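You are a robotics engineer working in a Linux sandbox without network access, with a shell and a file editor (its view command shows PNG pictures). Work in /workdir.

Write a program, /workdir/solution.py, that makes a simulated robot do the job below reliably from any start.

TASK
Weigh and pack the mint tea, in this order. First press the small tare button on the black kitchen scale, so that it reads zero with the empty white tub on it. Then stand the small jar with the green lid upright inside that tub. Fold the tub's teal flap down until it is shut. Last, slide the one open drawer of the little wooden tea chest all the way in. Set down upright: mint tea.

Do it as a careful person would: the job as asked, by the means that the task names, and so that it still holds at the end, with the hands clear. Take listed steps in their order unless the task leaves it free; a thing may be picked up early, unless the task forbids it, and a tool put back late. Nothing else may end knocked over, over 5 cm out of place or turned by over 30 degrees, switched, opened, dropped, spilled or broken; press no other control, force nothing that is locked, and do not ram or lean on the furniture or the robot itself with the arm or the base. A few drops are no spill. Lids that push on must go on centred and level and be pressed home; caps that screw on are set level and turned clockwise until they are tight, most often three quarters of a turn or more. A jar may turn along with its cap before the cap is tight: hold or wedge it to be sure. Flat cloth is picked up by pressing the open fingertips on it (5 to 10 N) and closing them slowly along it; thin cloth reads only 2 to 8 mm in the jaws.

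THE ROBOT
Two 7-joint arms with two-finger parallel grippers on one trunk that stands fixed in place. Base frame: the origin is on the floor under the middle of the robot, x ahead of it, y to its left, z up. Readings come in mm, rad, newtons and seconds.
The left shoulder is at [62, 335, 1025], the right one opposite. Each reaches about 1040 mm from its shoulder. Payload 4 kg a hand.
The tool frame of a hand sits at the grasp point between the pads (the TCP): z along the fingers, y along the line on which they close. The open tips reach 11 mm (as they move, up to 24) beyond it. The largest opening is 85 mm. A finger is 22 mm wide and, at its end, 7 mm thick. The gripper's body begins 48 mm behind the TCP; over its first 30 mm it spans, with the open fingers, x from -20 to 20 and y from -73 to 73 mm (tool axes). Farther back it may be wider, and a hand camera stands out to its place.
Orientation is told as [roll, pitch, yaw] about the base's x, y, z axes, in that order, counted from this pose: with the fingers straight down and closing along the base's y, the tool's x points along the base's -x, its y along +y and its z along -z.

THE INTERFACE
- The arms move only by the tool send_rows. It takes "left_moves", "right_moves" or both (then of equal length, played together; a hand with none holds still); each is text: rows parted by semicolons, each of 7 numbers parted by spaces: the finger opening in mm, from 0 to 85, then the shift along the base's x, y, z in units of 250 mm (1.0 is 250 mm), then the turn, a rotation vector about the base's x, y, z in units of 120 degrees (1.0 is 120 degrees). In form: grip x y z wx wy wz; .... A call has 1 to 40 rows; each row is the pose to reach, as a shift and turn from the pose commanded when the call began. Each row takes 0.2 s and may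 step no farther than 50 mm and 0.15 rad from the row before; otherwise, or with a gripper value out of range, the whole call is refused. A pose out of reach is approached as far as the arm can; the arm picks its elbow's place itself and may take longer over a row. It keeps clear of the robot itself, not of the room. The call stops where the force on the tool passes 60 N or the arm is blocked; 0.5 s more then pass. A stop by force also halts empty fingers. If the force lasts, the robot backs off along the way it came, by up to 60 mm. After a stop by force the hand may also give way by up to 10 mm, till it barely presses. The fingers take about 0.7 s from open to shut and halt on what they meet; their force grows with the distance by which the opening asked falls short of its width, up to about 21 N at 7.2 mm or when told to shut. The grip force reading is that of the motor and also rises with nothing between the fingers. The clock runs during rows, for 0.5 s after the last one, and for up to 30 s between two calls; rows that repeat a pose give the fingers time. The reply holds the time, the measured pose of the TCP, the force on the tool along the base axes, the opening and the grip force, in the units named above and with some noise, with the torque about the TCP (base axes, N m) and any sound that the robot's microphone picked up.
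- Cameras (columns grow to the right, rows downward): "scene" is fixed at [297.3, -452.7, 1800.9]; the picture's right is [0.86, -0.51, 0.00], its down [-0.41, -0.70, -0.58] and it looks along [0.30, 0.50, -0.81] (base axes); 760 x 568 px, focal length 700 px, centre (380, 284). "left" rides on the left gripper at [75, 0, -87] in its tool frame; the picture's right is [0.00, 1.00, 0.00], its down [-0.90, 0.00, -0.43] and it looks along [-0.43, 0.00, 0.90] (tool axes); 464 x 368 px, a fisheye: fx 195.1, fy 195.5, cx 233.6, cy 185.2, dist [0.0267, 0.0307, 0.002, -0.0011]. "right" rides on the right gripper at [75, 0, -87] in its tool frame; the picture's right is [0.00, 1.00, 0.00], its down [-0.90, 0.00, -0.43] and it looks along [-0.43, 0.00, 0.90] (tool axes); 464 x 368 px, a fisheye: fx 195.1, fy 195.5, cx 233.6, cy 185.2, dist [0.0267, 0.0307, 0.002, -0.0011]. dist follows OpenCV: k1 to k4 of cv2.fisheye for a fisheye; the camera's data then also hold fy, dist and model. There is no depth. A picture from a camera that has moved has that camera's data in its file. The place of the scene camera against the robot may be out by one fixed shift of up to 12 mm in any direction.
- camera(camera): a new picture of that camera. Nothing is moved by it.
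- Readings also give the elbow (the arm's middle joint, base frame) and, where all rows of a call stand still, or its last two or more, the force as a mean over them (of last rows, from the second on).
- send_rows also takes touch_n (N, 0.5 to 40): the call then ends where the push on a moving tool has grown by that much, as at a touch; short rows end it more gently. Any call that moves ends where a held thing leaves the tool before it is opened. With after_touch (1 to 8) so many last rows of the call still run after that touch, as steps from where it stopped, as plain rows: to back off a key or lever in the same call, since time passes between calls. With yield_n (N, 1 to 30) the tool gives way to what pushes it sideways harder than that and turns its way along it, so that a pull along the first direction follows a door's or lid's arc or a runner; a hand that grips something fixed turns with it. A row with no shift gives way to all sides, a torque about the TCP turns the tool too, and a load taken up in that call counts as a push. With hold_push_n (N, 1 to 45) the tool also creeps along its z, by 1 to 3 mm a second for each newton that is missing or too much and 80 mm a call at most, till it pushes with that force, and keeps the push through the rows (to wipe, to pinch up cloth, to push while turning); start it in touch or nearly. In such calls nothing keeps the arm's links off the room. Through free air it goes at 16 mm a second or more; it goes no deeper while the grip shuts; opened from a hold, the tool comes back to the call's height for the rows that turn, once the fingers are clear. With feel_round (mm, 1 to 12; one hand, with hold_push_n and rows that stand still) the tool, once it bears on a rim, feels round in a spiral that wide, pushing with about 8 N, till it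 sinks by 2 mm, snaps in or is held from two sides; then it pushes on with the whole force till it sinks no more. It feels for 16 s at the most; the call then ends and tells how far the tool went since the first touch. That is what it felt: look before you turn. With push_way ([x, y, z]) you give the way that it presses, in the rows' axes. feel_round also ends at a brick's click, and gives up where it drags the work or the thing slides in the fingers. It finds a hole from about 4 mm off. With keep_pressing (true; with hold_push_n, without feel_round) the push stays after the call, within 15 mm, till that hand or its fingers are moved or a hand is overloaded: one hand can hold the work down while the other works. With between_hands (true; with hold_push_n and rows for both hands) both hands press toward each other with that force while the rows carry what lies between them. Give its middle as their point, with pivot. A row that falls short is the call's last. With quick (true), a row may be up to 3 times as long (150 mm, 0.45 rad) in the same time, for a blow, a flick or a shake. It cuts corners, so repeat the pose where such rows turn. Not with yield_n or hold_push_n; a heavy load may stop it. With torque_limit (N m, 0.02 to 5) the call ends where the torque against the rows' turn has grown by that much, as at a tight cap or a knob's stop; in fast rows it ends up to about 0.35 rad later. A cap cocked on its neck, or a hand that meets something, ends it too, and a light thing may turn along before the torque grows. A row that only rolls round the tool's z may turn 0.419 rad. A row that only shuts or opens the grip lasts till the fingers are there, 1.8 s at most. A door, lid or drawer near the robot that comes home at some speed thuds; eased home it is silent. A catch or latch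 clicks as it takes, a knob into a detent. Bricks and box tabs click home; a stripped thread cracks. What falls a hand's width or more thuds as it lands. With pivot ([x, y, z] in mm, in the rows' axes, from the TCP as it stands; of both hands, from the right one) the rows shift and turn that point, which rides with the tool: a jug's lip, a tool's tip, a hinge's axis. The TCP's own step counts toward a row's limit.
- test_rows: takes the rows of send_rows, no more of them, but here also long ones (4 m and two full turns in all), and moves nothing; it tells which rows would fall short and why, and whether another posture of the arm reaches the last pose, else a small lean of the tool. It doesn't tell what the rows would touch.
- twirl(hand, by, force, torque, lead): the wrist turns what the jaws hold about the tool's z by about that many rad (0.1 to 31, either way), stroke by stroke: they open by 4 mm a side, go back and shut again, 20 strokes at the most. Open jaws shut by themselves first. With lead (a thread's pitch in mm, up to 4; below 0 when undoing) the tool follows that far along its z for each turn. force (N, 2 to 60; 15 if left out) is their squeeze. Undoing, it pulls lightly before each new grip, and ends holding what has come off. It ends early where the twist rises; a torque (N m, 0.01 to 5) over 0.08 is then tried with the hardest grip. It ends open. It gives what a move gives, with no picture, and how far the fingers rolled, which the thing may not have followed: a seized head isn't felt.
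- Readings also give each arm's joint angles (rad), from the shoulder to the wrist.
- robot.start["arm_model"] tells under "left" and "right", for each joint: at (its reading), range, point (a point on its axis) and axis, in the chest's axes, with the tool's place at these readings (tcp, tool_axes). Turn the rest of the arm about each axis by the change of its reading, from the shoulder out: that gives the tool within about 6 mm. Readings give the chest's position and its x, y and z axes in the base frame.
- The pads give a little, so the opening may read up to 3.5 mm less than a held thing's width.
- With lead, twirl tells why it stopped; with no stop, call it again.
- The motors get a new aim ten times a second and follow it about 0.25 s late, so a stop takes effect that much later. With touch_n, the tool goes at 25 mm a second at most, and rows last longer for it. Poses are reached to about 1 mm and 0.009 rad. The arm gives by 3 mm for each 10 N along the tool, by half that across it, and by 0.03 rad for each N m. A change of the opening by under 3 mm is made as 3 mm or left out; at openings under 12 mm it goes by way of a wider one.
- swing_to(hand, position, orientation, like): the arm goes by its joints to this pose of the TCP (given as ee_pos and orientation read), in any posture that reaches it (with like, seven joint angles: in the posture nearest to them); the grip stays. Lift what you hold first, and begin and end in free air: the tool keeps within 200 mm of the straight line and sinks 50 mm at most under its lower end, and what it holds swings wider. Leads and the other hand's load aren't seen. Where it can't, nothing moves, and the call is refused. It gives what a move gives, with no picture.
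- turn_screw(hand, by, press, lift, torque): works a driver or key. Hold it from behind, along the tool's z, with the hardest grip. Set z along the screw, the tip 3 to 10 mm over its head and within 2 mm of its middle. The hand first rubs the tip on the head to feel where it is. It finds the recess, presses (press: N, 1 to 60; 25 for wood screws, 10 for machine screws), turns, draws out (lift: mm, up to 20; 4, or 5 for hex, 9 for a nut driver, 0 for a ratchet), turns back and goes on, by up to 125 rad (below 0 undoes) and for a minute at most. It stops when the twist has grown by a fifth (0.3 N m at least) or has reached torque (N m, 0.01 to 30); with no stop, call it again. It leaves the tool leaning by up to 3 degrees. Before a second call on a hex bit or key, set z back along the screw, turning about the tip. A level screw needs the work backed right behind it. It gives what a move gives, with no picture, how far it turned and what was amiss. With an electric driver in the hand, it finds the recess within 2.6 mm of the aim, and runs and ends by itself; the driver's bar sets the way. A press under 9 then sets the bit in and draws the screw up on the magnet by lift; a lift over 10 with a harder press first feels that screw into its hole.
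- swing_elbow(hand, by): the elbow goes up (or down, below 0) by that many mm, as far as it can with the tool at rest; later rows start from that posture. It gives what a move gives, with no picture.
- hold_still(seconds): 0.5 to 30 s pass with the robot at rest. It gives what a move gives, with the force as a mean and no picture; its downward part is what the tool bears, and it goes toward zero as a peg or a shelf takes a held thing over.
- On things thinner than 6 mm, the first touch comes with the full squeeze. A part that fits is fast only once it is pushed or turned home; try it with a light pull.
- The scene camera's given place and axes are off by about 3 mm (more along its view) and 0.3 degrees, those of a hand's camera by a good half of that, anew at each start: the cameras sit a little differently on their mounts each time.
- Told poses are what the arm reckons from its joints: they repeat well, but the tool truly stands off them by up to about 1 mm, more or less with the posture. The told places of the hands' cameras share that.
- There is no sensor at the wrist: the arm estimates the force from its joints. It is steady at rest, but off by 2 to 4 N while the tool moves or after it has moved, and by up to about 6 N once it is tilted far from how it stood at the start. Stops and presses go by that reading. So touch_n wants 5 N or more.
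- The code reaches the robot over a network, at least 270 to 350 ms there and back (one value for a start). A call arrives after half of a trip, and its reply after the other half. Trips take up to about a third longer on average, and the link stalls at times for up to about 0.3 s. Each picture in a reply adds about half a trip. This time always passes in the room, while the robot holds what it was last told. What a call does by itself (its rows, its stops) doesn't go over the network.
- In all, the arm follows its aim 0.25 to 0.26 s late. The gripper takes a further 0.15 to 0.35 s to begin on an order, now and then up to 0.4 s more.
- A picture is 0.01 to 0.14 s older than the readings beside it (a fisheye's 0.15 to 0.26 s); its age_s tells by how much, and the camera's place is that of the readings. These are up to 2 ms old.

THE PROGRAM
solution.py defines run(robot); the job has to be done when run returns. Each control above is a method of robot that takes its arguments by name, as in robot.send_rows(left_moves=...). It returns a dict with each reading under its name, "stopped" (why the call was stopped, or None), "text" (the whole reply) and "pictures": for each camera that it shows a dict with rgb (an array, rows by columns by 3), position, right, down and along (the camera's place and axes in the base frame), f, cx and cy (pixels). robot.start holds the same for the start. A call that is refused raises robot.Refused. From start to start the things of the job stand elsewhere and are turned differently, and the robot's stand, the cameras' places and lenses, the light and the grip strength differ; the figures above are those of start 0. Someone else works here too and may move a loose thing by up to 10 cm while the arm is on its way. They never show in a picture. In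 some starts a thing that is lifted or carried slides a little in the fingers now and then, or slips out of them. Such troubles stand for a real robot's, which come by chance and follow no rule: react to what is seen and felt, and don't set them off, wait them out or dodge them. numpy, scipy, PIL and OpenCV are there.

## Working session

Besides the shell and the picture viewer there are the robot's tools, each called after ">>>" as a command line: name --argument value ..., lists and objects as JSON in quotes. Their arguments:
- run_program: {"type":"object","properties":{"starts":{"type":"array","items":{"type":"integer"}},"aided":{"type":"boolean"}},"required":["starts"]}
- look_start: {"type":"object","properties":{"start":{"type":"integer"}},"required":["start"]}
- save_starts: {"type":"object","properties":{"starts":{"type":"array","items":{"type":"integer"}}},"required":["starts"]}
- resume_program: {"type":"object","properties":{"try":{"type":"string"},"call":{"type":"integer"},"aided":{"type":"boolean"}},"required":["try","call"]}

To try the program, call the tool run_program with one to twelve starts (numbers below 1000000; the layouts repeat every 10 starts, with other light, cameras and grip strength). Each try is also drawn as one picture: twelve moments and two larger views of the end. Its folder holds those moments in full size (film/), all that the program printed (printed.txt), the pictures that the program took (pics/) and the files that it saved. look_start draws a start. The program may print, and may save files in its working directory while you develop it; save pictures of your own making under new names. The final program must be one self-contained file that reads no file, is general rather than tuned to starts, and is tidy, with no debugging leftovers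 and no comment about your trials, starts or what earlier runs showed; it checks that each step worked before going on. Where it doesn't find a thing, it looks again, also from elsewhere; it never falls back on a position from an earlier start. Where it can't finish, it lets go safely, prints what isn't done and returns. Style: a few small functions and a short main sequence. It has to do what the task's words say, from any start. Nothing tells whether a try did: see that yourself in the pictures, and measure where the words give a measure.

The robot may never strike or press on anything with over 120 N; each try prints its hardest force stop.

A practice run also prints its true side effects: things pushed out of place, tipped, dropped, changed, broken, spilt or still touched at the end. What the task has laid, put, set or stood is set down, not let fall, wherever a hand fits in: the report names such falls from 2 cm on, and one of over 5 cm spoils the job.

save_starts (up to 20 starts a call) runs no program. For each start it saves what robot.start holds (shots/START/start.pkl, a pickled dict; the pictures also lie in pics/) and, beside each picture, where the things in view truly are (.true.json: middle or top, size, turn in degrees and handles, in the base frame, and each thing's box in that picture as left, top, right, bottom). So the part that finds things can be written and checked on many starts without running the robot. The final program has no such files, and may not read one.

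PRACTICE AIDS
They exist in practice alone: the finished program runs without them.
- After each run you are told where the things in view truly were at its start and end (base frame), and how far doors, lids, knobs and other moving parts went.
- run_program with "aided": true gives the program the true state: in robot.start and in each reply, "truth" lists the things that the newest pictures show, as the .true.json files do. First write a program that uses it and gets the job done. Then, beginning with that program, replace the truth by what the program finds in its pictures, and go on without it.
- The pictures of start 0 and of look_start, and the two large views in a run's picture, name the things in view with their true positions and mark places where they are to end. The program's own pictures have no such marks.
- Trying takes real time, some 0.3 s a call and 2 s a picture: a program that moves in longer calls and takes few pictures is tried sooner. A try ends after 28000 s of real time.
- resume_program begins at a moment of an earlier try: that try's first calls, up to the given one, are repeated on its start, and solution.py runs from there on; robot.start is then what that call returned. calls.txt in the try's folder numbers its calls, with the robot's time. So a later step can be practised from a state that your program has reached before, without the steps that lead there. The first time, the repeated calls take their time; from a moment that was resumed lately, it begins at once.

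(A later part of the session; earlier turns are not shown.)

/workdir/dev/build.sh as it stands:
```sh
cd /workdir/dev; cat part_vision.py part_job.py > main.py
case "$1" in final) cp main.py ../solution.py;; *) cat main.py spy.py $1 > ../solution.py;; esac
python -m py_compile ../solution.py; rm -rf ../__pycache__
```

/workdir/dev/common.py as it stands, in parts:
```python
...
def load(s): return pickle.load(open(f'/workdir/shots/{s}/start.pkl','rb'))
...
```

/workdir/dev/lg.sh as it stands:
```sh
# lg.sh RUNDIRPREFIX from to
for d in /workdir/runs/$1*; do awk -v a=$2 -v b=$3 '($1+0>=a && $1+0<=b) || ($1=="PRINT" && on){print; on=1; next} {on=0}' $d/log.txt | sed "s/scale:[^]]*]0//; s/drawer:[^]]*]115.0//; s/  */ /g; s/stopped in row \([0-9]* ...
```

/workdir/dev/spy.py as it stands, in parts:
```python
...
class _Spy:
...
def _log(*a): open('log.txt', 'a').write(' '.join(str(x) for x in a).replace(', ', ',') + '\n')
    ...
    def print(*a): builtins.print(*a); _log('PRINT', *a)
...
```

>>> run_program --starts '[20,26,30,31,32,33,34,35,36,37]' --aided true

```text
start 20: the program ran to its end; ended at 162 s after 63 calls; force stops 0; side effects: none; picture: runs/015_start20/film.png
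truly, at the start (base frame, mm): kitchen scale tare button middle [489.0, -235.0, 959.0], slid to -0.0 (shut 0.0, open 2.0); mint tea jar middle [662.0, 151.0, 966.0], turned -62.0 degrees; dummy keeper tub top [593.0, -180.0, 961.0], turned 0.0 degrees; dummy keeper lid middle [593.0, -122.0, 1071.0], turned to 105.0 degrees (shut 0.0, open 105.0); mint tea drawer middle [846.0, 50.0, 972.0], slid to 115.0 (shut 0.0, open 115.0); dummy keeper tub middle [593.0, -180.0, 988.0], turned 0.0 degrees; kitchen scale middle [575.0, -180.0, 949.0], turned -90.0 degrees
truly, at the end (base frame, mm): kitchen scale tare button middle [489.0, -235.0, 959.0], slid to -0.0 (shut 0.0, open 2.0); dummy keeper lid middle [594.0, -185.0, 1021.0], turned to -0.0 degrees (shut 0.0, open 105.0); mint tea drawer middle [961.0, 50.0, 972.0], slid to 0.0 (shut 0.0, open 115.0); dummy keeper tub middle [594.0, -179.0, 988.0], turned 0.0 degrees; kitchen scale middle [575.0, -180.0, 949.0], turned -90.0 degrees; mango baby food middle [716.0, 316.0, 995.0], turned -18.0 degrees
truly, parts that move: kitchen scale tare button slides from 0 (shut) to 2 (open) mm: -0 at the start, -0 to 1 on the way, -0 at the end; dummy keeper lid turns from 0 (shut) to 105 (open) degrees: 105 at the start, -0 to 105 on the way, -0 at the end; mint tea drawer slides from 0 (shut) to 115 (open) mm: 115 at the start, -0 to 115 on the way, 0 at the end; baby jar carousel turns from 0 (shut) to 360 (open) degrees: -0 at the start, -0 to -0 on the way, -0 at the end; fennel tea drawer slides from 0 (shut) to 115 (open) mm: 0 at the start, 0 to 0 on the way, 0 at the end; rooibos tea drawer slides from 0 (shut) to 115 (open) mm: 0 at the start, 0 to 0 on the way, 0 at the end; berry tea drawer slides from 0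 (shut) to 115 (open) mm: 0 at the start, 0 to 0 on the way, 0 at the end; vegetable top drawer slides from 0 (shut) to 420 (open) mm: 0 at the start, 0 to 0 on the way, 0 at the end
All done.

start 26: the program ran to its end; ended at 161 s after 63 calls; force stops 0; side effects: none; picture: runs/015_start26/film.png
truly, at the start (base frame, mm): kitchen scale tare button middle [697.0, -235.0, 959.0], slid to -0.0 (shut 0.0, open 2.0); mint tea jar middle [566.0, 130.0, 966.0], turned 97.0 degrees; dummy keeper tub top [801.0, -180.0, 961.0], turned 0.0 degrees; dummy keeper lid middle [801.0, -122.0, 1071.0], turned to 105.0 degrees (shut 0.0, open 105.0); mint tea drawer middle [846.0, 50.0, 972.0], slid to 115.0 (shut 0.0, open 115.0)
truly, at the end (base frame, mm): kitchen scale tare button middle [697.0, -235.0, 959.0], slid to -0.0 (shut 0.0, open 2.0); mint tea jar middle [802.0, -178.0, 988.0], turned 164.0 degrees; dummy keeper tub top [802.0, -180.0, 961.0], turned 0.0 degrees; dummy keeper lid middle [802.0, -186.0, 1021.0], turned to -0.0 degrees (shut 0.0, open 105.0); mint tea drawer middle [961.0, 50.0, 972.0], slid to 0.0 (shut 0.0, open 115.0); mango baby food middle [716.0, 316.0, 995.0], turned -18.0 degrees
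truly, parts that move: kitchen scale tare button slides from 0 (shut) to 2 (open) mm: -0 at the start, -0 to 0.8 on the way, -0 at the end; dummy keeper lid turns from 0 (shut) to 105 (open) degrees: 105 at the start, -0 to 105 on the way, -0 at the end; mint tea drawer slides from 0 (shut) to 115 (open) mm: 115 at the start, -0 to 115 on the way, 0 at the end; baby jar carousel turns from 0 (shut) to 360 (open) degrees: -0 at the start, -0 to -0 on the way, -0 at the end; alarm battery flap turns from 0 (shut) to 150 (open) degrees: 0 at the start, 0 to 0 on the way, 0 at the end; berry tea drawer slides from 0 (shut) to 115 (open) mm: 0 at the start, 0 to 0 on the way, 0 at the end; camomile tea drawer slides from 0 (shut) to 115 (open) mm: 0 at the start, 0 to 0 on the way, 0 at the end; fennel tea drawer slides from 0 (shut) to 115 (open) mm: 0 at the start, 0 to 0 on the way, 0 at the end
All done.

start 30: the program ran to its end; ended at 162 s after 66 calls; force stops 0; side effects: none; picture: runs/015_start30/film.png
truly, at the start (base frame, mm): kitchen scale tare button middle [489.0, -235.0, 959.0], slid to -0.0 (shut 0.0, open 2.0); mint tea jar middle [662.0, 151.0, 966.0], turned -62.0 degrees; dummy keeper tub top [593.0, -180.0, 961.0], turned 0.0 degrees; dummy keeper lid middle [593.0, -122.0, 1071.0], turned to 105.0 degrees (shut 0.0, open 105.0); mint tea drawer middle [846.0, 50.0, 972.0], slid to 115.0 (shut 0.0, open 115.0); dummy keeper tub middle [593.0, -180.0, 988.0], turned 0.0 degrees; kitchen scale middle [575.0, -180.0, 949.0], turned -90.0 degrees
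truly, at the end (base frame, mm): kitchen scale tare button middle [489.0, -235.0, 959.0], slid to -0.0 (shut 0.0, open 2.0); dummy keeper lid middle [593.0, -186.0, 1021.0], turned to -0.0 degrees (shut 0.0, open 105.0); mint tea drawer middle [961.0, 50.0, 972.0], slid to 0.0 (shut 0.0, open 115.0); dummy keeper tub middle [593.0, -180.0, 988.0], turned 0.0 degrees; kitchen scale middle [575.0, -180.0, 949.0], turned -90.0 degrees; mango baby food middle [716.0, 316.0, 995.0], turned -18.0 degrees
truly, parts that move: kitchen scale tare button slides from 0 (shut) to 2 (open) mm: -0 at the start, -0 to 1 on the way, -0 at the end; dummy keeper lid turns from 0 (shut) to 105 (open) degrees: 105 at the start, -0 to 105 on the way, -0 at the end; mint tea drawer slides from 0 (shut) to 115 (open) mm: 115 at the start, -0 to 115 on the way, 0 at the end; baby jar carousel turns from 0 (shut) to 360 (open) degrees: -0 at the start, -0 to -0 on the way, -0 at the end; fennel tea drawer slides from 0 (shut) to 115 (open) mm: 0 at the start, 0 to 0 on the way, 0 at the end; rooibos tea drawer slides from 0 (shut) to 115 (open) mm: 0 at the start, 0 to 0 on the way, 0 at the end; berry tea drawer slides from 0 (shut) to 115 (open) mm: 0 at the start, 0 to 0 on the way, 0 at the end; vegetable top drawer slides from 0 (shut) to 420 (open) mm: 0 at the start, 0 to 0 on the way, 0 at the end
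All done.

start 31: the program ran to its end; ended at 186 s after 70 calls; force stops 0; side effects: none; picture: runs/015_start31/film.png
truly, at the start (base frame, mm): kitchen scale tare button middle [594.0, -127.0, 959.0], slid to -0.0 (shut 0.0, open 2.0); mint tea jar middle [766.0, 144.0, 966.0], turned 147.0 degrees; dummy keeper lid middle [698.0, -14.0, 1071.0], turned to 105.0 degrees (shut 0.0, open 105.0); mint tea drawer middle [846.0, 50.0, 972.0], slid to 115.0 (shut 0.0, open 115.0); dummy keeper tub middle [698.0, -72.0, 988.0], turned 0.0 degrees; kitchen scale middle [680.0, -72.0, 949.0], turned -90.0 degrees
truly, at the end (base frame, mm): kitchen scale tare button middle [594.0, -127.0, 959.0], slid to -0.0 (shut 0.0, open 2.0); dummy keeper lid middle [699.0, -77.0, 1021.0], turned to -0.0 degrees (shut 0.0, open 105.0); mint tea drawer middle [961.0, 50.0, 972.0], slid to 0.0 (shut 0.0, open 115.0); mango baby food middle [716.0, 316.0, 995.0], turned -18.0 degrees
truly, parts that move: kitchen scale tare button slides from 0 (shut) to 2 (open) mm: -0 at the start, -0 to 1 on the way, -0 at the end; dummy keeper lid turns from 0 (shut) to 105 (open) degrees: 105 at the start, -0 to 105 on the way, -0 at the end; mint tea drawer slides from 0 (shut) to 115 (open) mm: 115 at the start, -0 to 115 on the way, 0 at the end; baby jar carousel turns from 0 (shut) to 360 (open) degrees: -0 at the start, -0 to -0 on the way, -0 at the end; berry tea drawer slides from 0 (shut) to 115 (open) mm: 0 at the start, 0 to 0 on the way, 0 at the end; fennel tea drawer slides from 0 (shut) to 115 (open) mm: 0 at the start, 0 to 0 on the way, 0 at the end; camomile tea drawer slides from 0 (shut) to 115 (open) mm: 0 at the start, 0 to 0 on the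 way, 0 at the end; alarm battery flap turns from 0 (shut) to 150 (open) degrees: 0 at the start, 0 to 0 on the way, 0 at the end
All done.

start 32: the program ran to its end; ended at 177 s after 64 calls; force stops 0; side effects: none; picture: runs/015_start32/film.png
truly, at the start (base frame, mm): kitchen scale tare button middle [644.0, -9.0, 959.0], slid to -0.0 (shut 0.0, open 2.0); mint tea jar middle [571.0, 374.0, 966.0], turned 58.0 degrees; dummy keeper lid middle [748.0, 104.0, 1071.0], turned to 105.0 degrees (shut 0.0, open 105.0); mint tea drawer middle [896.0, 150.0, 972.0], slid to 115.0 (shut 0.0, open 115.0)
truly, at the end (base frame, mm): kitchen scale tare button middle [644.0, -9.0, 959.0], slid to -0.0 (shut 0.0, open 2.0); dummy keeper tub top [748.0, 46.0, 961.0], turned 0.0 degrees; dummy keeper lid middle [748.0, 40.0, 1021.0], turned to -0.0 degrees (shut 0.0, open 105.0); mint tea drawer middle [1011.0, 150.0, 972.0], slid to 0.0 (shut 0.0, open 115.0)
truly, parts that move: kitchen scale tare button slides from 0 (shut) to 2 (open) mm: -0 at the start, -0 to 0.9 on the way, -0 at the end; dummy keeper lid turns from 0 (shut) to 105 (open) degrees: 105 at the start, -0 to 105 on the way, -0 at the end; mint tea drawer slides from 0 (shut) to 115 (open) mm: 115 at the start, -0 to 115 on the way, 0 at the end; baby jar carousel turns from 0 (shut) to 360 (open) degrees: -0 at the start, -0 to -0 on the way, -0 at the end; berry tea drawer slides from 0 (shut) to 115 (open) mm: 0 at the start, 0 to 0 on the way, 0 at the end; fennel tea drawer slides from 0 (shut) to 115 (open) mm: 0 at the start, 0 to 0 on the way, 0 at the end; camomile tea drawer slides from 0 (shut) to 115 (open) mm: 0 at the start, 0 to 0 on the way, 0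 at the end; vegetable top drawer slides from 0 (shut) to 420 (open) mm: 0 at the start, 0 to 0 on the way, 0 at the end
All done.

start 33: the program ran to its end; ended at 164 s after 66 calls; force stops 0; side effects: none; picture: runs/015_start33/film.png
truly, at the start (base frame, mm): kitchen scale tare button middle [538.0, -185.0, 959.0], slid to -0.0 (shut 0.0, open 2.0); mint tea jar middle [767.0, 3.0, 966.0], turned 67.0 degrees; dummy keeper tub top [642.0, -130.0, 961.0], turned 0.0 degrees; dummy keeper lid middle [642.0, -72.0, 1071.0], turned to 105.0 degrees (shut 0.0, open 105.0); mint tea drawer middle [846.0, 100.0, 972.0], slid to 115.0 (shut 0.0, open 115.0); dummy keeper tub middle [642.0, -130.0, 988.0], turned 0.0 degrees; kitchen scale middle [624.0, -130.0, 949.0], turned -90.0 degrees
truly, at the end (base frame, mm): kitchen scale tare button middle [538.0, -185.0, 959.0], slid to -0.0 (shut 0.0, open 2.0); dummy keeper tub top [642.0, -129.0, 961.0], turned 0.0 degrees; dummy keeper lid middle [642.0, -135.0, 1021.0], turned to -0.0 degrees (shut 0.0, open 105.0); mint tea drawer middle [961.0, 100.0, 972.0], slid to 0.0 (shut 0.0, open 115.0); dummy keeper tub middle [642.0, -129.0, 988.0], turned 0.0 degrees; kitchen scale middle [624.0, -130.0, 949.0], turned -90.0 degrees; mango baby food middle [716.0, 366.0, 995.0], turned -18.0 degrees; baby jar carousel middle [740.0, 440.0, 969.0], turned to -0.0 degrees (shut 0.0, open 360.0)
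truly, parts that move: kitchen scale tare button slides from 0 (shut) to 2 (open) mm: -0 at the start, -0 to 1.5 on the way, -0 at the end; dummy keeper lid turns from 0 (shut) to 105 (open) degrees: 105 at the start, -0 to 105 on the way, -0 at the end; mint tea drawer slides from 0 (shut) to 115 (open) mm: 115 at the start, -0 to 115 on the way, 0 at the end; baby jar carousel turns from 0 (shut) to 360 (open) degrees: -0 at the start, -0 to -0 on the way, -0 at the end; berry tea drawer slides from 0 (shut) to 115 (open) mm: 0 at the start, 0 to 0 on the way, 0 at the end; fennel tea drawer slides from 0 (shut) to 115 (open) mm: 0 at the start, 0 to 0 on the way, 0 at the end; camomile tea drawer slides from 0 (shut) to 115 (open) mm: 0 at the start, 0 to 0 on the way, 0 at the end; alarm battery flap turns from 0 (shut) to 150 (open) degrees: 0 at the start, 0 to 0 on the way, 0 at the end
All done.

start 34: the program ran to its end; ended at 164 s after 67 calls; force stops 0; side effects: none; picture: runs/015_start34/film.png
truly, at the start (base frame, mm): kitchen scale tare button middle [594.0, -225.0, 959.0], slid to -0.0 (shut 0.0, open 2.0); mint tea jar middle [767.0, 48.0, 966.0], turned 138.0 degrees; dummy keeper tub top [698.0, -170.0, 961.0], turned 0.0 degrees; dummy keeper lid middle [698.0, -112.0, 1071.0], turned to 105.0 degrees (shut 0.0, open 105.0); mint tea drawer middle [846.0, 100.0, 972.0], slid to 115.0 (shut 0.0, open 115.0)
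truly, at the end (base frame, mm): kitchen scale tare button middle [594.0, -225.0, 959.0], slid to -0.0 (shut 0.0, open 2.0); dummy keeper tub top [698.0, -171.0, 961.0], turned 0.0 degrees; dummy keeper lid middle [698.0, -177.0, 1021.0], turned to -0.0 degrees (shut 0.0, open 105.0); mint tea drawer middle [961.0, 100.0, 972.0], slid to 0.0 (shut 0.0, open 115.0); mango baby food middle [716.0, 366.0, 995.0], turned -18.0 degrees; dummy keeper tub middle [698.0, -171.0, 988.0], turned 0.0 degrees; kitchen scale middle [680.0, -170.0, 949.0], turned -90.0 degrees; baby jar carousel middle [740.0, 440.0, 969.0], turned to -0.0 degrees (shut 0.0, open 360.0)
truly, parts that move: kitchen scale tare button slides from 0 (shut) to 2 (open) mm: -0 at the start, -0 to 1.4 on the way, -0 at the end; dummy keeper lid turns from 0 (shut) to 105 (open) degrees: 105 at the start, -0 to 105 on the way, -0 at the end; mint tea drawer slides from 0 (shut) to 115 (open) mm: 115 at the start, -0 to 115 on the way, 0 at the end; baby jar carousel turns from 0 (shut) to 360 (open) degrees: -0 at the start, -0 to -0 on the way, -0 at the end; alarm battery flap turns from 0 (shut) to 150 (open) degrees: 0 at the start, 0 to 0 on the way, 0 at the end; berry tea drawer slides from 0 (shut) to 115 (open) mm: 0 at the start, 0 to 0 on the way, 0 at the end; camomile tea drawer slides from 0 (shut) to 115 (open) mm: 0 at the start, 0 to 0 on the way, 0 at the end; fennel tea drawer slides from 0 (shut) to 115 (open) mm: 0 at the start, 0 to 0 on the way, 0 at the end
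All done.

start 35: the program ran to its end; ended at 152 s after 59 calls; force stops 0; side effects: none; picture: runs/015_start35/film.png
truly, at the start (base frame, mm): kitchen scale tare button middle [627.0, -185.0, 959.0], slid to -0.0 (shut 0.0, open 2.0); mint tea jar middle [544.0, -51.0, 966.0], turned -158.0 degrees; dummy keeper lid middle [731.0, -72.0, 1071.0], turned to 105.0 degrees (shut 0.0, open 105.0); mint tea drawer middle [846.0, 100.0, 972.0], slid to 115.0 (shut 0.0, open 115.0)
truly, at the end (base frame, mm): kitchen scale tare button middle [627.0, -185.0, 959.0], slid to -0.0 (shut 0.0, open 2.0); mint tea jar middle [731.0, -129.0, 988.0], turned -78.0 degrees; dummy keeper tub top [732.0, -130.0, 961.0], turned 0.0 degrees; dummy keeper lid middle [732.0, -136.0, 1021.0], turned to -0.0 degrees (shut 0.0, open 105.0); mint tea drawer middle [961.0, 100.0, 972.0], slid to 0.0 (shut 0.0, open 115.0); mango baby food middle [716.0, 366.0, 995.0], turned -18.0 degrees; baby jar carousel middle [740.0, 440.0, 969.0], turned to -0.0 degrees (shut 0.0, open 360.0)
truly, parts that move: kitchen scale tare button slides from 0 (shut) to 2 (open) mm: -0 at the start, -0 to 1.1 on the way, -0 at the end; dummy keeper lid turns from 0 (shut) to 105 (open) degrees: 105 at the start, -0 to 105 on the way, -0 at the end; mint tea drawer slides from 0 (shut) to 115 (open) mm: 115 at the start, -0 to 115 on the way, 0 at the end; baby jar carousel turns from 0 (shut) to 360 (open) degrees: -0 at the start, -0 to -0 on the way, -0 at the end; berry tea drawer slides from 0 (shut) to 115 (open) mm: 0 at the start, 0 to 0 on the way, 0 at the end; alarm battery flap turns from 0 (shut) to 150 (open) degrees: 0 at the start, 0 to 0 on the way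, 0 at the end; camomile tea drawer slides from 0 (shut) to 115 (open) mm: 0 at the start, 0 to 0 on the way, 0 at the end; fennel tea drawer slides from 0 (shut) to 115 (open) mm: 0 at the start, 0 to 0 on the way, 0 at the end
All done.

start 36: the program ran to its end; ended at 162 s after 64 calls; force stops 0; side effects: none; picture: runs/015_start36/film.png
truly, at the start (base frame, mm): kitchen scale tare button middle [697.0, -235.0, 959.0], slid to -0.0 (shut 0.0, open 2.0); mint tea jar middle [566.0, 130.0, 966.0], turned 97.0 degrees; dummy keeper tub top [801.0, -180.0, 961.0], turned 0.0 degrees; dummy keeper lid middle [801.0, -122.0, 1071.0], turned to 105.0 degrees (shut 0.0, open 105.0); mint tea drawer middle [846.0, 50.0, 972.0], slid to 115.0 (shut 0.0, open 115.0)
truly, at the end (base frame, mm): kitchen scale tare button middle [697.0, -235.0, 959.0], slid to -0.0 (shut 0.0, open 2.0); mint tea jar middle [800.0, -180.0, 988.0], turned 158.0 degrees; dummy keeper tub top [802.0, -179.0, 961.0], turned 0.0 degrees; dummy keeper lid middle [802.0, -185.0, 1021.0], turned to -0.0 degrees (shut 0.0, open 105.0); mint tea drawer middle [961.0, 50.0, 972.0], slid to 0.0 (shut 0.0, open 115.0); mango baby food middle [716.0, 316.0, 995.0], turned -18.0 degrees; baby jar carousel middle [740.0, 390.0, 969.0], turned to -0.0 degrees (shut 0.0, open 360.0)
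truly, parts that move: kitchen scale tare button slides from 0 (shut) to 2 (open) mm: -0 at the start, -0 to 1.1 on the way, -0 at the end; dummy keeper lid turns from 0 (shut) to 105 (open) degrees: 105 at the start, -0 to 105 on the way, -0 at the end; mint tea drawer slides from 0 (shut) to 115 (open) mm: 115 at the start, -0 to 115 on the way, 0 at the end; baby jar carousel turns from 0 (shut) to 360 (open) degrees: -0 at the start, -0 to -0 on the way, -0 at the end; alarm battery flap turns from 0 (shut) to 150 (open) degrees: 0 at the start, 0 to 0 on the way, 0 at the end; berry tea drawer slides from 0 (shut) to 115 (open) mm: 0 at the start, 0 to 0 on the way, 0 at the end; alarm test button slides from 0 (shut) to 3 (open) mm: -0 at the start, -0 to -0 on the way, -0 at the end; camomile tea drawer slides from 0 (shut) to 115 (open) mm: 0 at the start, 0 to 0 on the way, 0 at the end
All done.

start 37: the program ran to its end; ended at 162 s after 63 calls; force stops 0; side effects: none; picture: runs/015_start37/film.png
truly, at the start (base frame, mm): kitchen scale tare button middle [511.0, -185.0, 959.0], slid to -0.0 (shut 0.0, open 2.0); mint tea jar middle [714.0, 127.0, 966.0], turned -178.0 degrees; dummy keeper tub top [615.0, -130.0, 961.0], turned 0.0 degrees; dummy keeper lid middle [615.0, -72.0, 1071.0], turned to 105.0 degrees (shut 0.0, open 105.0); mint tea drawer middle [846.0, 100.0, 972.0], slid to 115.0 (shut 0.0, open 115.0); dummy keeper tub middle [615.0, -130.0, 988.0], turned 0.0 degrees; kitchen scale middle [597.0, -130.0, 949.0], turned -90.0 degrees
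truly, at the end (base frame, mm): kitchen scale tare button middle [511.0, -185.0, 959.0], slid to -0.0 (shut 0.0, open 2.0); dummy keeper lid middle [615.0, -136.0, 1021.0], turned to -0.0 degrees (shut 0.0, open 105.0); mint tea drawer middle [961.0, 100.0, 972.0], slid to 0.0 (shut 0.0, open 115.0); dummy keeper tub middle [615.0, -130.0, 988.0], turned 0.0 degrees; kitchen scale middle [597.0, -130.0, 949.0], turned -90.0 degrees; mango baby food middle [716.0, 366.0, 995.0], turned -18.0 degrees; baby jar carousel middle [740.0, 440.0, 969.0], turned to -0.0 degrees (shut 0.0, open 360.0)
truly, parts that move: kitchen scale tare button slides from 0 (shut) to 2 (open) mm: -0 at the start, -0 to 1.1 on the way, -0 at the end; dummy keeper lid turns from 0 (shut) to 105 (open) degrees: 105 at the start, -0 to 105 on the way, -0 at the end; mint tea drawer slides from 0 (shut) to 115 (open) mm: 115 at the start, -0 to 115 on the way, 0 at the end; baby jar carousel turns from 0 (shut) to 360 (open) degrees: -0 at the start, -0 to -0 on the way, -0 at the end; fennel tea drawer slides from 0 (shut) to 115 (open) mm: 0 at the start, 0 to 0 on the way, 0 at the end; berry tea drawer slides from 0 (shut) to 115 (open) mm: 0 at the start, 0 to 0 on the way, 0 at the end; rooibos tea drawer slides from 0 (shut) to 115 (open) mm: 0 at the start, 0 to 0 on the way, 0 at the end; breakfast tea drawer slides from 0 (shut) to 115 (open) mm: 0 at the start, 0 to 0 on the way, 0 at the end
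All done.
```

```bash
cd /workdir/dev; grep -h -c PRINT ../runs/015_*/log.txt | tr '\n' ' '; echo; bash lg.sh 015_start31 18 50 200; bash lg.sh 015_start30 14 40 200
```

```text
1 1 1 1 1 1 1 1 1 1 
18 47.9 wait<tare r [593.3,-126.3,1056.7] h20 t25 F [-1.5,0.1,-2.4] g 0.0 
19 PIC 7 right tare jar:[766,144,966]0 lid:[698,-14,1071]105.0 tub:[698,-72,988]0
20 51.5 tr<look_down<tub_views r [628.1,-111.8,1207.4] h11 t32 F [-1.6,-0.3,-1.9] g 0.0 
21 53.1 set_grip<look_down<tub_views r [628.6,-112.6,1206.3] h11 t32 F [-2.3,0.3,-2.8] g 85.1 
22 PIC 8 right look_down<tub_views jar:[766,144,966]0 lid:[698,-14,1071]105.0 tub:[698,-72,988]0
23 57.0 tr<look_down<see_jar r [663.9,59.3,1207.6] h17 t32 F [-0.6,-1.2,-3.3] g 85.1 
24 PIC 9 right look_down<see_jar jar:[766,144,966]0 lid:[698,-14,1071]105.0 tub:[698,-72,988]0
25 62.5 tr<take_jar<into_tub r [756.6,137.6,1064.2] h10 t40 F [0.3,-0.9,-3.3] g 68.3 
26 PIC 10 right take_jar<into_tub jar:[766,144,966]0 lid:[698,-14,1071]105.0 tub:[698,-72,988]0
27 64.7 move<take_jar<into_tub r [766.9,143.8,1029.0] h10 t40 F [-1.6,-0.2,-3.1] g 68.3 
28 67.0 feel<take_jar<into_tub r [765.8,144.9,994.5] h10 t40 F [-0.6,-1.6,-2.8] g 68.3 
29 PIC 11 right take_jar<into_tub jar:[766,144,966]0 lid:[698,-14,1071]105.0 tub:[698,-72,988]0
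30 69.1 set_grip<take_jar<into_tub r [765.4,144.8,994.6] h10 t40 F [-0.2,-1.9,-2.8] g 46.5 
31 78.0 carry<into_tub r [680.4,-72.4,1093.1] h77 t40 F [0.4,-1.8,-4.3] g 46.5 
32 79.5 carry<into_tub r [697.3,-72.3,1092.9] h90 t40 F [-0.4,-2.3,-2.5] g 46.5 
33 PIC 12 right into_tub jar:[698,-74,1064]0 lid:[698,-14,1071]105.0 tub:[698,-72,988]0
34 82.1 carry<into_tub r [695.5,-72.6,1083.8] h90 t40 F [-0.6,-1.3,-4.5] g 46.5 
35 84.8 feel<lower_jar<into_tub r [694.5,-71.8,1040.3] h90 t40 F [-1.4,-1.5,-3.9] g 46.5 
36 88.8 feel<lower_jar<into_tub r [694.8,-72.4,1017.3] h90 t40 F [-0.7,-2.4,-1.4] g 46.5 ["touch15] 
37 90.4 set_grip<let_go<into_tub r [693.8,-71.8,1017.5] h90 t40 F [-0.7,-2.7,-1.5] g 55.7 
38 92.3 move<let_go<into_tub r [694.2,-72.0,1076.7] h90 t40 F [-0.3,-1.5,-3.1] g 55.7 
39 99.4 tr<look_down<tub_views r [628.4,-112.6,1206.5] h11 t32 F [0.4,-0.6,-2.5] g 55.7 
40 100.9 set_grip<look_down<tub_views r [628.4,-112.6,1206.7] h11 t32 F [0.5,-0.6,-2.6] g 85.1 
41 PIC 13 right look_down<tub_views jar:[694,-73,988]0 lid:[698,-14,1071]105.0 tub:[698,-72,988]0
42 103.0 tr<look_down<tub_views<shut_flap r [627.4,-112.8,1206.9] h11 t32 F [0.4,-1.0,-3.5] g 85.1 
43 PIC 14 right look_down<tub_views<shut_flap jar:[694,-73,988]0 lid:[698,-14,1071]105.0 tub:[698,-72,988]0
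44 107.5 move<rest<travel<shut_flap r [379.6,-349.8,1206.9] h-0 t25 F [-0.5,-0.9,-2.7] g 85.1 
45 113.0 tr<shut_flap l [679.1,27.7,1160.3] h0 t50 F [-5.0,-0.6,-1.6] g 0.0 
46 121.8 move<shut_flap l [687.1,-109.9,1061.8] h0 t50 F [-2.4,-0.8,-2.2] g 0.0 
47 124.7 feel<press<shut_flap l [686.7,-110.8,1051.1] h0 t50 F [-2.5,-1.2,-0.1] g 0.0 ["touch10] 
48 126.1 press<shut_flap l [687.6,-110.8,1050.9] h1 t50 F [-1.9,-1.6,1.0] g 0.0 
49 127.4 press<shut_flap l [687.5,-111.0,1050.6] h1 t50 F [-2.8,-1.5,2.8] g 0.0 
50 128.7 press<shut_flap l [687.6,-110.8,1050.4] h0 t50 F [-2.9,-0.8,4.4] g 0.0 
14 PIC 6 right tare jar:[662,151,966]0 lid:[593,-122,1071]105.0 tub:[593,-180,988]0
15 39.0 move<tare r [489.1,-235.0,1009.2] h20 t25 F [1.9,1.8,0.6] g 0.0 
16 42.9 feel<press<tare r [489.5,-234.4,984.8] h20 t25 F [2.0,0.3,3.4] g 0.0 ['heard: click',"touch16] 
17 44.5 move<tare r [488.9,-235.0,1055.9] h20 t25 F [1.3,0.2,-2.1] g 0.0 
18 46.8 wait<tare r [488.8,-234.9,1055.6] h20 t25 F [1.1,0.2,-2.2] g 0.0 
19 PIC 7 right tare jar:[662,151,966]0 lid:[593,-122,1071]105.0 tub:[593,-180,988]0
20 50.5 tr<look_down<tub_views r [523.6,-219.6,1208.4] h7 t32 F [2.0,-1.2,-0.1] g 0.0 
21 52.2 set_grip<look_down<tub_views r [523.6,-220.1,1208.6] h7 t32 F [2.3,-1.0,-0.2] g 68.9 
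22 PIC 8 right look_down<tub_views jar:[662,151,966]0 lid:[593,-122,1071]105.0 tub:[593,-180,988]0
23 56.4 tr<look_down<see_jar r [640.3,89.5,1207.3] h18 t32 F [3.2,1.1,-0.3] g 84.7 
24 PIC 9 right look_down<see_jar jar:[662,151,966]0 lid:[593,-122,1071]105.0 tub:[593,-180,988]0
25 62.0 tr<take_jar<into_tub r [650.2,139.3,1064.4] h10 t25 F [2.8,0.1,1.5] g 67.9 
26 PIC 10 right take_jar<into_tub jar:[662,151,966]0 lid:[593,-122,1071]105.0 tub:[593,-180,988]0
27 64.2 move<take_jar<into_tub r [661.2,150.4,1026.9] h10 t25 F [2.6,-0.2,-0.5] g 67.9 
28 66.4 feel<take_jar<into_tub r [662.5,150.5,993.6] h9 t25 F [3.0,2.5,-0.2] g 67.9 
29 PIC 11 right take_jar<into_tub jar:[662,151,966]0 lid:[593,-122,1071]105.0 tub:[593,-180,988]0
30 68.4 set_grip<take_jar<into_tub r [662.1,150.4,994.1] h10 t25 F [1.8,1.2,-0.3] g 46.8 
31 77.4 carry<into_tub r [564.4,-180.0,1091.7] h64 t25 F [0.5,-0.3,-2.5] g 46.8 
32 79.0 carry<into_tub r [593.2,-180.2,1093.0] h80 t25 F [0.7,1.0,-2.1] g 46.8 
33 PIC 12 right into_tub jar:[593,-181,1064]0 lid:[593,-122,1071]105.0 tub:[593,-180,988]0
34 80.6 carry<into_tub r [591.8,-179.1,1082.0] h80 t25 F [0.9,-1.8,-1.7] g 46.8 
35 83.2 feel<lower_jar<into_tub r [593.4,-178.9,1039.6] h80 t25 F [0.3,-0.5,-2.5] g 46.8 
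36 87.0 feel<lower_jar<into_tub r [592.7,-179.4,1016.5] h80 t25 F [-0.8,0.6,-0.5] g 46.8 ["touch15] 
37 88.5 set_grip<let_go<into_tub r [592.3,-178.5,1016.9] h80 t25 F [0.4,0.4,-1.0] g 55.7 
38 90.6 move<let_go<into_tub r [592.8,-179.0,1077.1] h80 t25 F [0.7,-1.4,-1.6] g 55.7 
39 96.6 tr<look_down<tub_views r [522.7,-220.3,1207.2] h7 t32 F [2.8,1.5,0.0] g 55.7 
40 98.1 set_grip<look_down<tub_views r [522.9,-220.4,1207.1] h7 t32 F [2.8,1.5,0.1] g 85.2 
```

```bash
cd /workdir/dev && grep -n -v "^    " ../runs/002_start0/printed.txt | sed -n 8,18p | sed 's/ q \[[^]]*\] elbow \[[^]]*\]//; s/\["right joints.*//' | cut -c1-400; grep "^    " ../runs/002_start0/printed.txt | grep -o "'jar': ([^)]*)" | uniq -c; cat ../runs/002_start0/calls.txt | sed -n 20,30p
```

```text
13:tare right t 21.9 pos [ 479.7 -238.4  985. ] err [0.2 0.1 7.2] 0.3 F [-1.9 -2.4  3.1] gap 0.0 stop stopped in row 11 (right hand): the force on the tool changed by as much as was asked; the commanded pose now lies on the row's line, as far along as the tool got [] 
15: right t 23.7 pos [ 479.2 -237.7 1042.1] err [-0.3  0.8 -0.7] 0.3 F [ 0.1 -1.1 -2.1] gap 0.0 stop None [] 
17: right t 29.0 pos [ 642.2  150.1 1183.4] err [ 0.2 -0.9  1.4] 0.4 F [-1.4 -0.3 -0.8] gap 85.1 stop None [] 
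19: right t 31.9 pos [ 662.7  151.5 1060. ] err [ 0.7  0.5 -2. ] 0.4 F [-1.2 -2.4  0.4] gap 85.1 stop None [] 
21: right t 34.2 pos [661.5 150.8 989.1] err [-0.5 -0.2  0.1] 0.1 F [-0.3 -1.6  1.8] gap 85.1 stop None [] 
23:grip right t 37.0 pos [661.3 150.9 988.9] err [-0.2  0.1 -0.2] 0.1 F [-0.7 -1.4  2. ] gap 47.5 stop None [] 
25: right t 39.0 pos [ 661.4  150.6 1018.9] err [ 0.1 -0.3  0. ] 0.1 F [-0.2 -0.9 -2.2] gap 47.5 stop None [] 
27: right t 41.1 pos [ 661.8  150.7 1111.8] err [ 68.8 330.7  20.8] 30.0 F [-2.  -0.4 -1.1] gap 0.4 stop stopped in row 4 (right hand): the held thing left the tool; the commanded pose is now the measured one [] 
30: right t 49.0 pos [ 593.4 -179.7 1024.3] err [0.4 0.3 3.3] 0.4 F [0.5 0.2 3.8] gap 0.0 stop None [] 
32:place right t 51.4 pos [ 592.8 -180.4 1017.8] err [-0.2 -0.4 16.8] 0.3 F [0.2 0.3 2.4] gap 0.0 stop stopped in row 5 (right hand): the force on the tool changed by as much as was asked; the commanded pose now lies on the row's line, as far along as the tool got [] 
35: right t 54.2 pos [ 592.9 -180.  1017.3] err [ 0.1  0.4 -0.5] 0.1 F [ 1.5 -1.2  0.9] gap 58.3 stop None [] 
     10 'jar': ([662.0, 151.0, 966.0], 0)
      1 'jar': ([662.0, 152.0, 966.0], 0)
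      1 'jar': ([662.0, 152.0, 996.0], 0)
     24 'jar': ([685.0, 123.0, 966.0], 0)
20 34.2 s send_rows
21 34.5 s camera
22 37.0 s send_rows
23 37.4 s camera
24 39.0 s send_rows
25 39.3 s camera
26 41.1 s send_rows
27 41.5 s camera
28 42.0 s camera
29 49.0 s send_rows
30 49.4 s camera
```

```bash
cd /workdir/dev && cat > x_slip.py <<'E'

_slips = [0]
def _hook(spy, name, kw, chain):
    if name != 'send_rows' or 'carry' not in chain or _slips[0] >= 1: return None
    key = [k for k in kw if k.endswith('_moves')][0]; rows = kw[key].split(';')
    if len(rows) < 8: return None
    _slips[0] += 1
    share = (abs(hash(tuple(spy.start['left_ee_pos']))) % 100) / 100
    n = max(2, int(len(rows) * share))
    r = spy._r.send_rows(**{key: ';'.join(rows[:n])})
    _log('PRINT', 'INJECT', share, r[key[:-6] + '_ee_pos'])
    spy._r.send_rows(**{key: '62 0 0 0 0 0 0'})
    r = spy._r.send_rows(**{key: '0 0 0 0 0 0 0'})
    r['stopped'] = 'the held thing left the tool'
    return r
E
bash build.sh x_slip.py; python -c "
from common import *
for s in range(40): print(s,(abs(hash(tuple(load(s)['left_ee_pos']))) % 100),end='; ')"
```

```text
0 41; 1 37; 2 90; 3 30; 4 61; 5 2; 6 2; 7 37; 8 56; 9 53; 10 77; 11 69; 12 63; 13 10; 14 78; 15 41; 16 25; 17 81; 18 95; 19 25; 20 88; 21 22; 22 88; 23 76; 24 7; 25 60; 26 71; 27 46; 28 73; 29 20; 30 68; 31 2; 32 28; 33 46; 34 48; 35 67; 36 98; 37 38; 38 65; 39 25; 
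```

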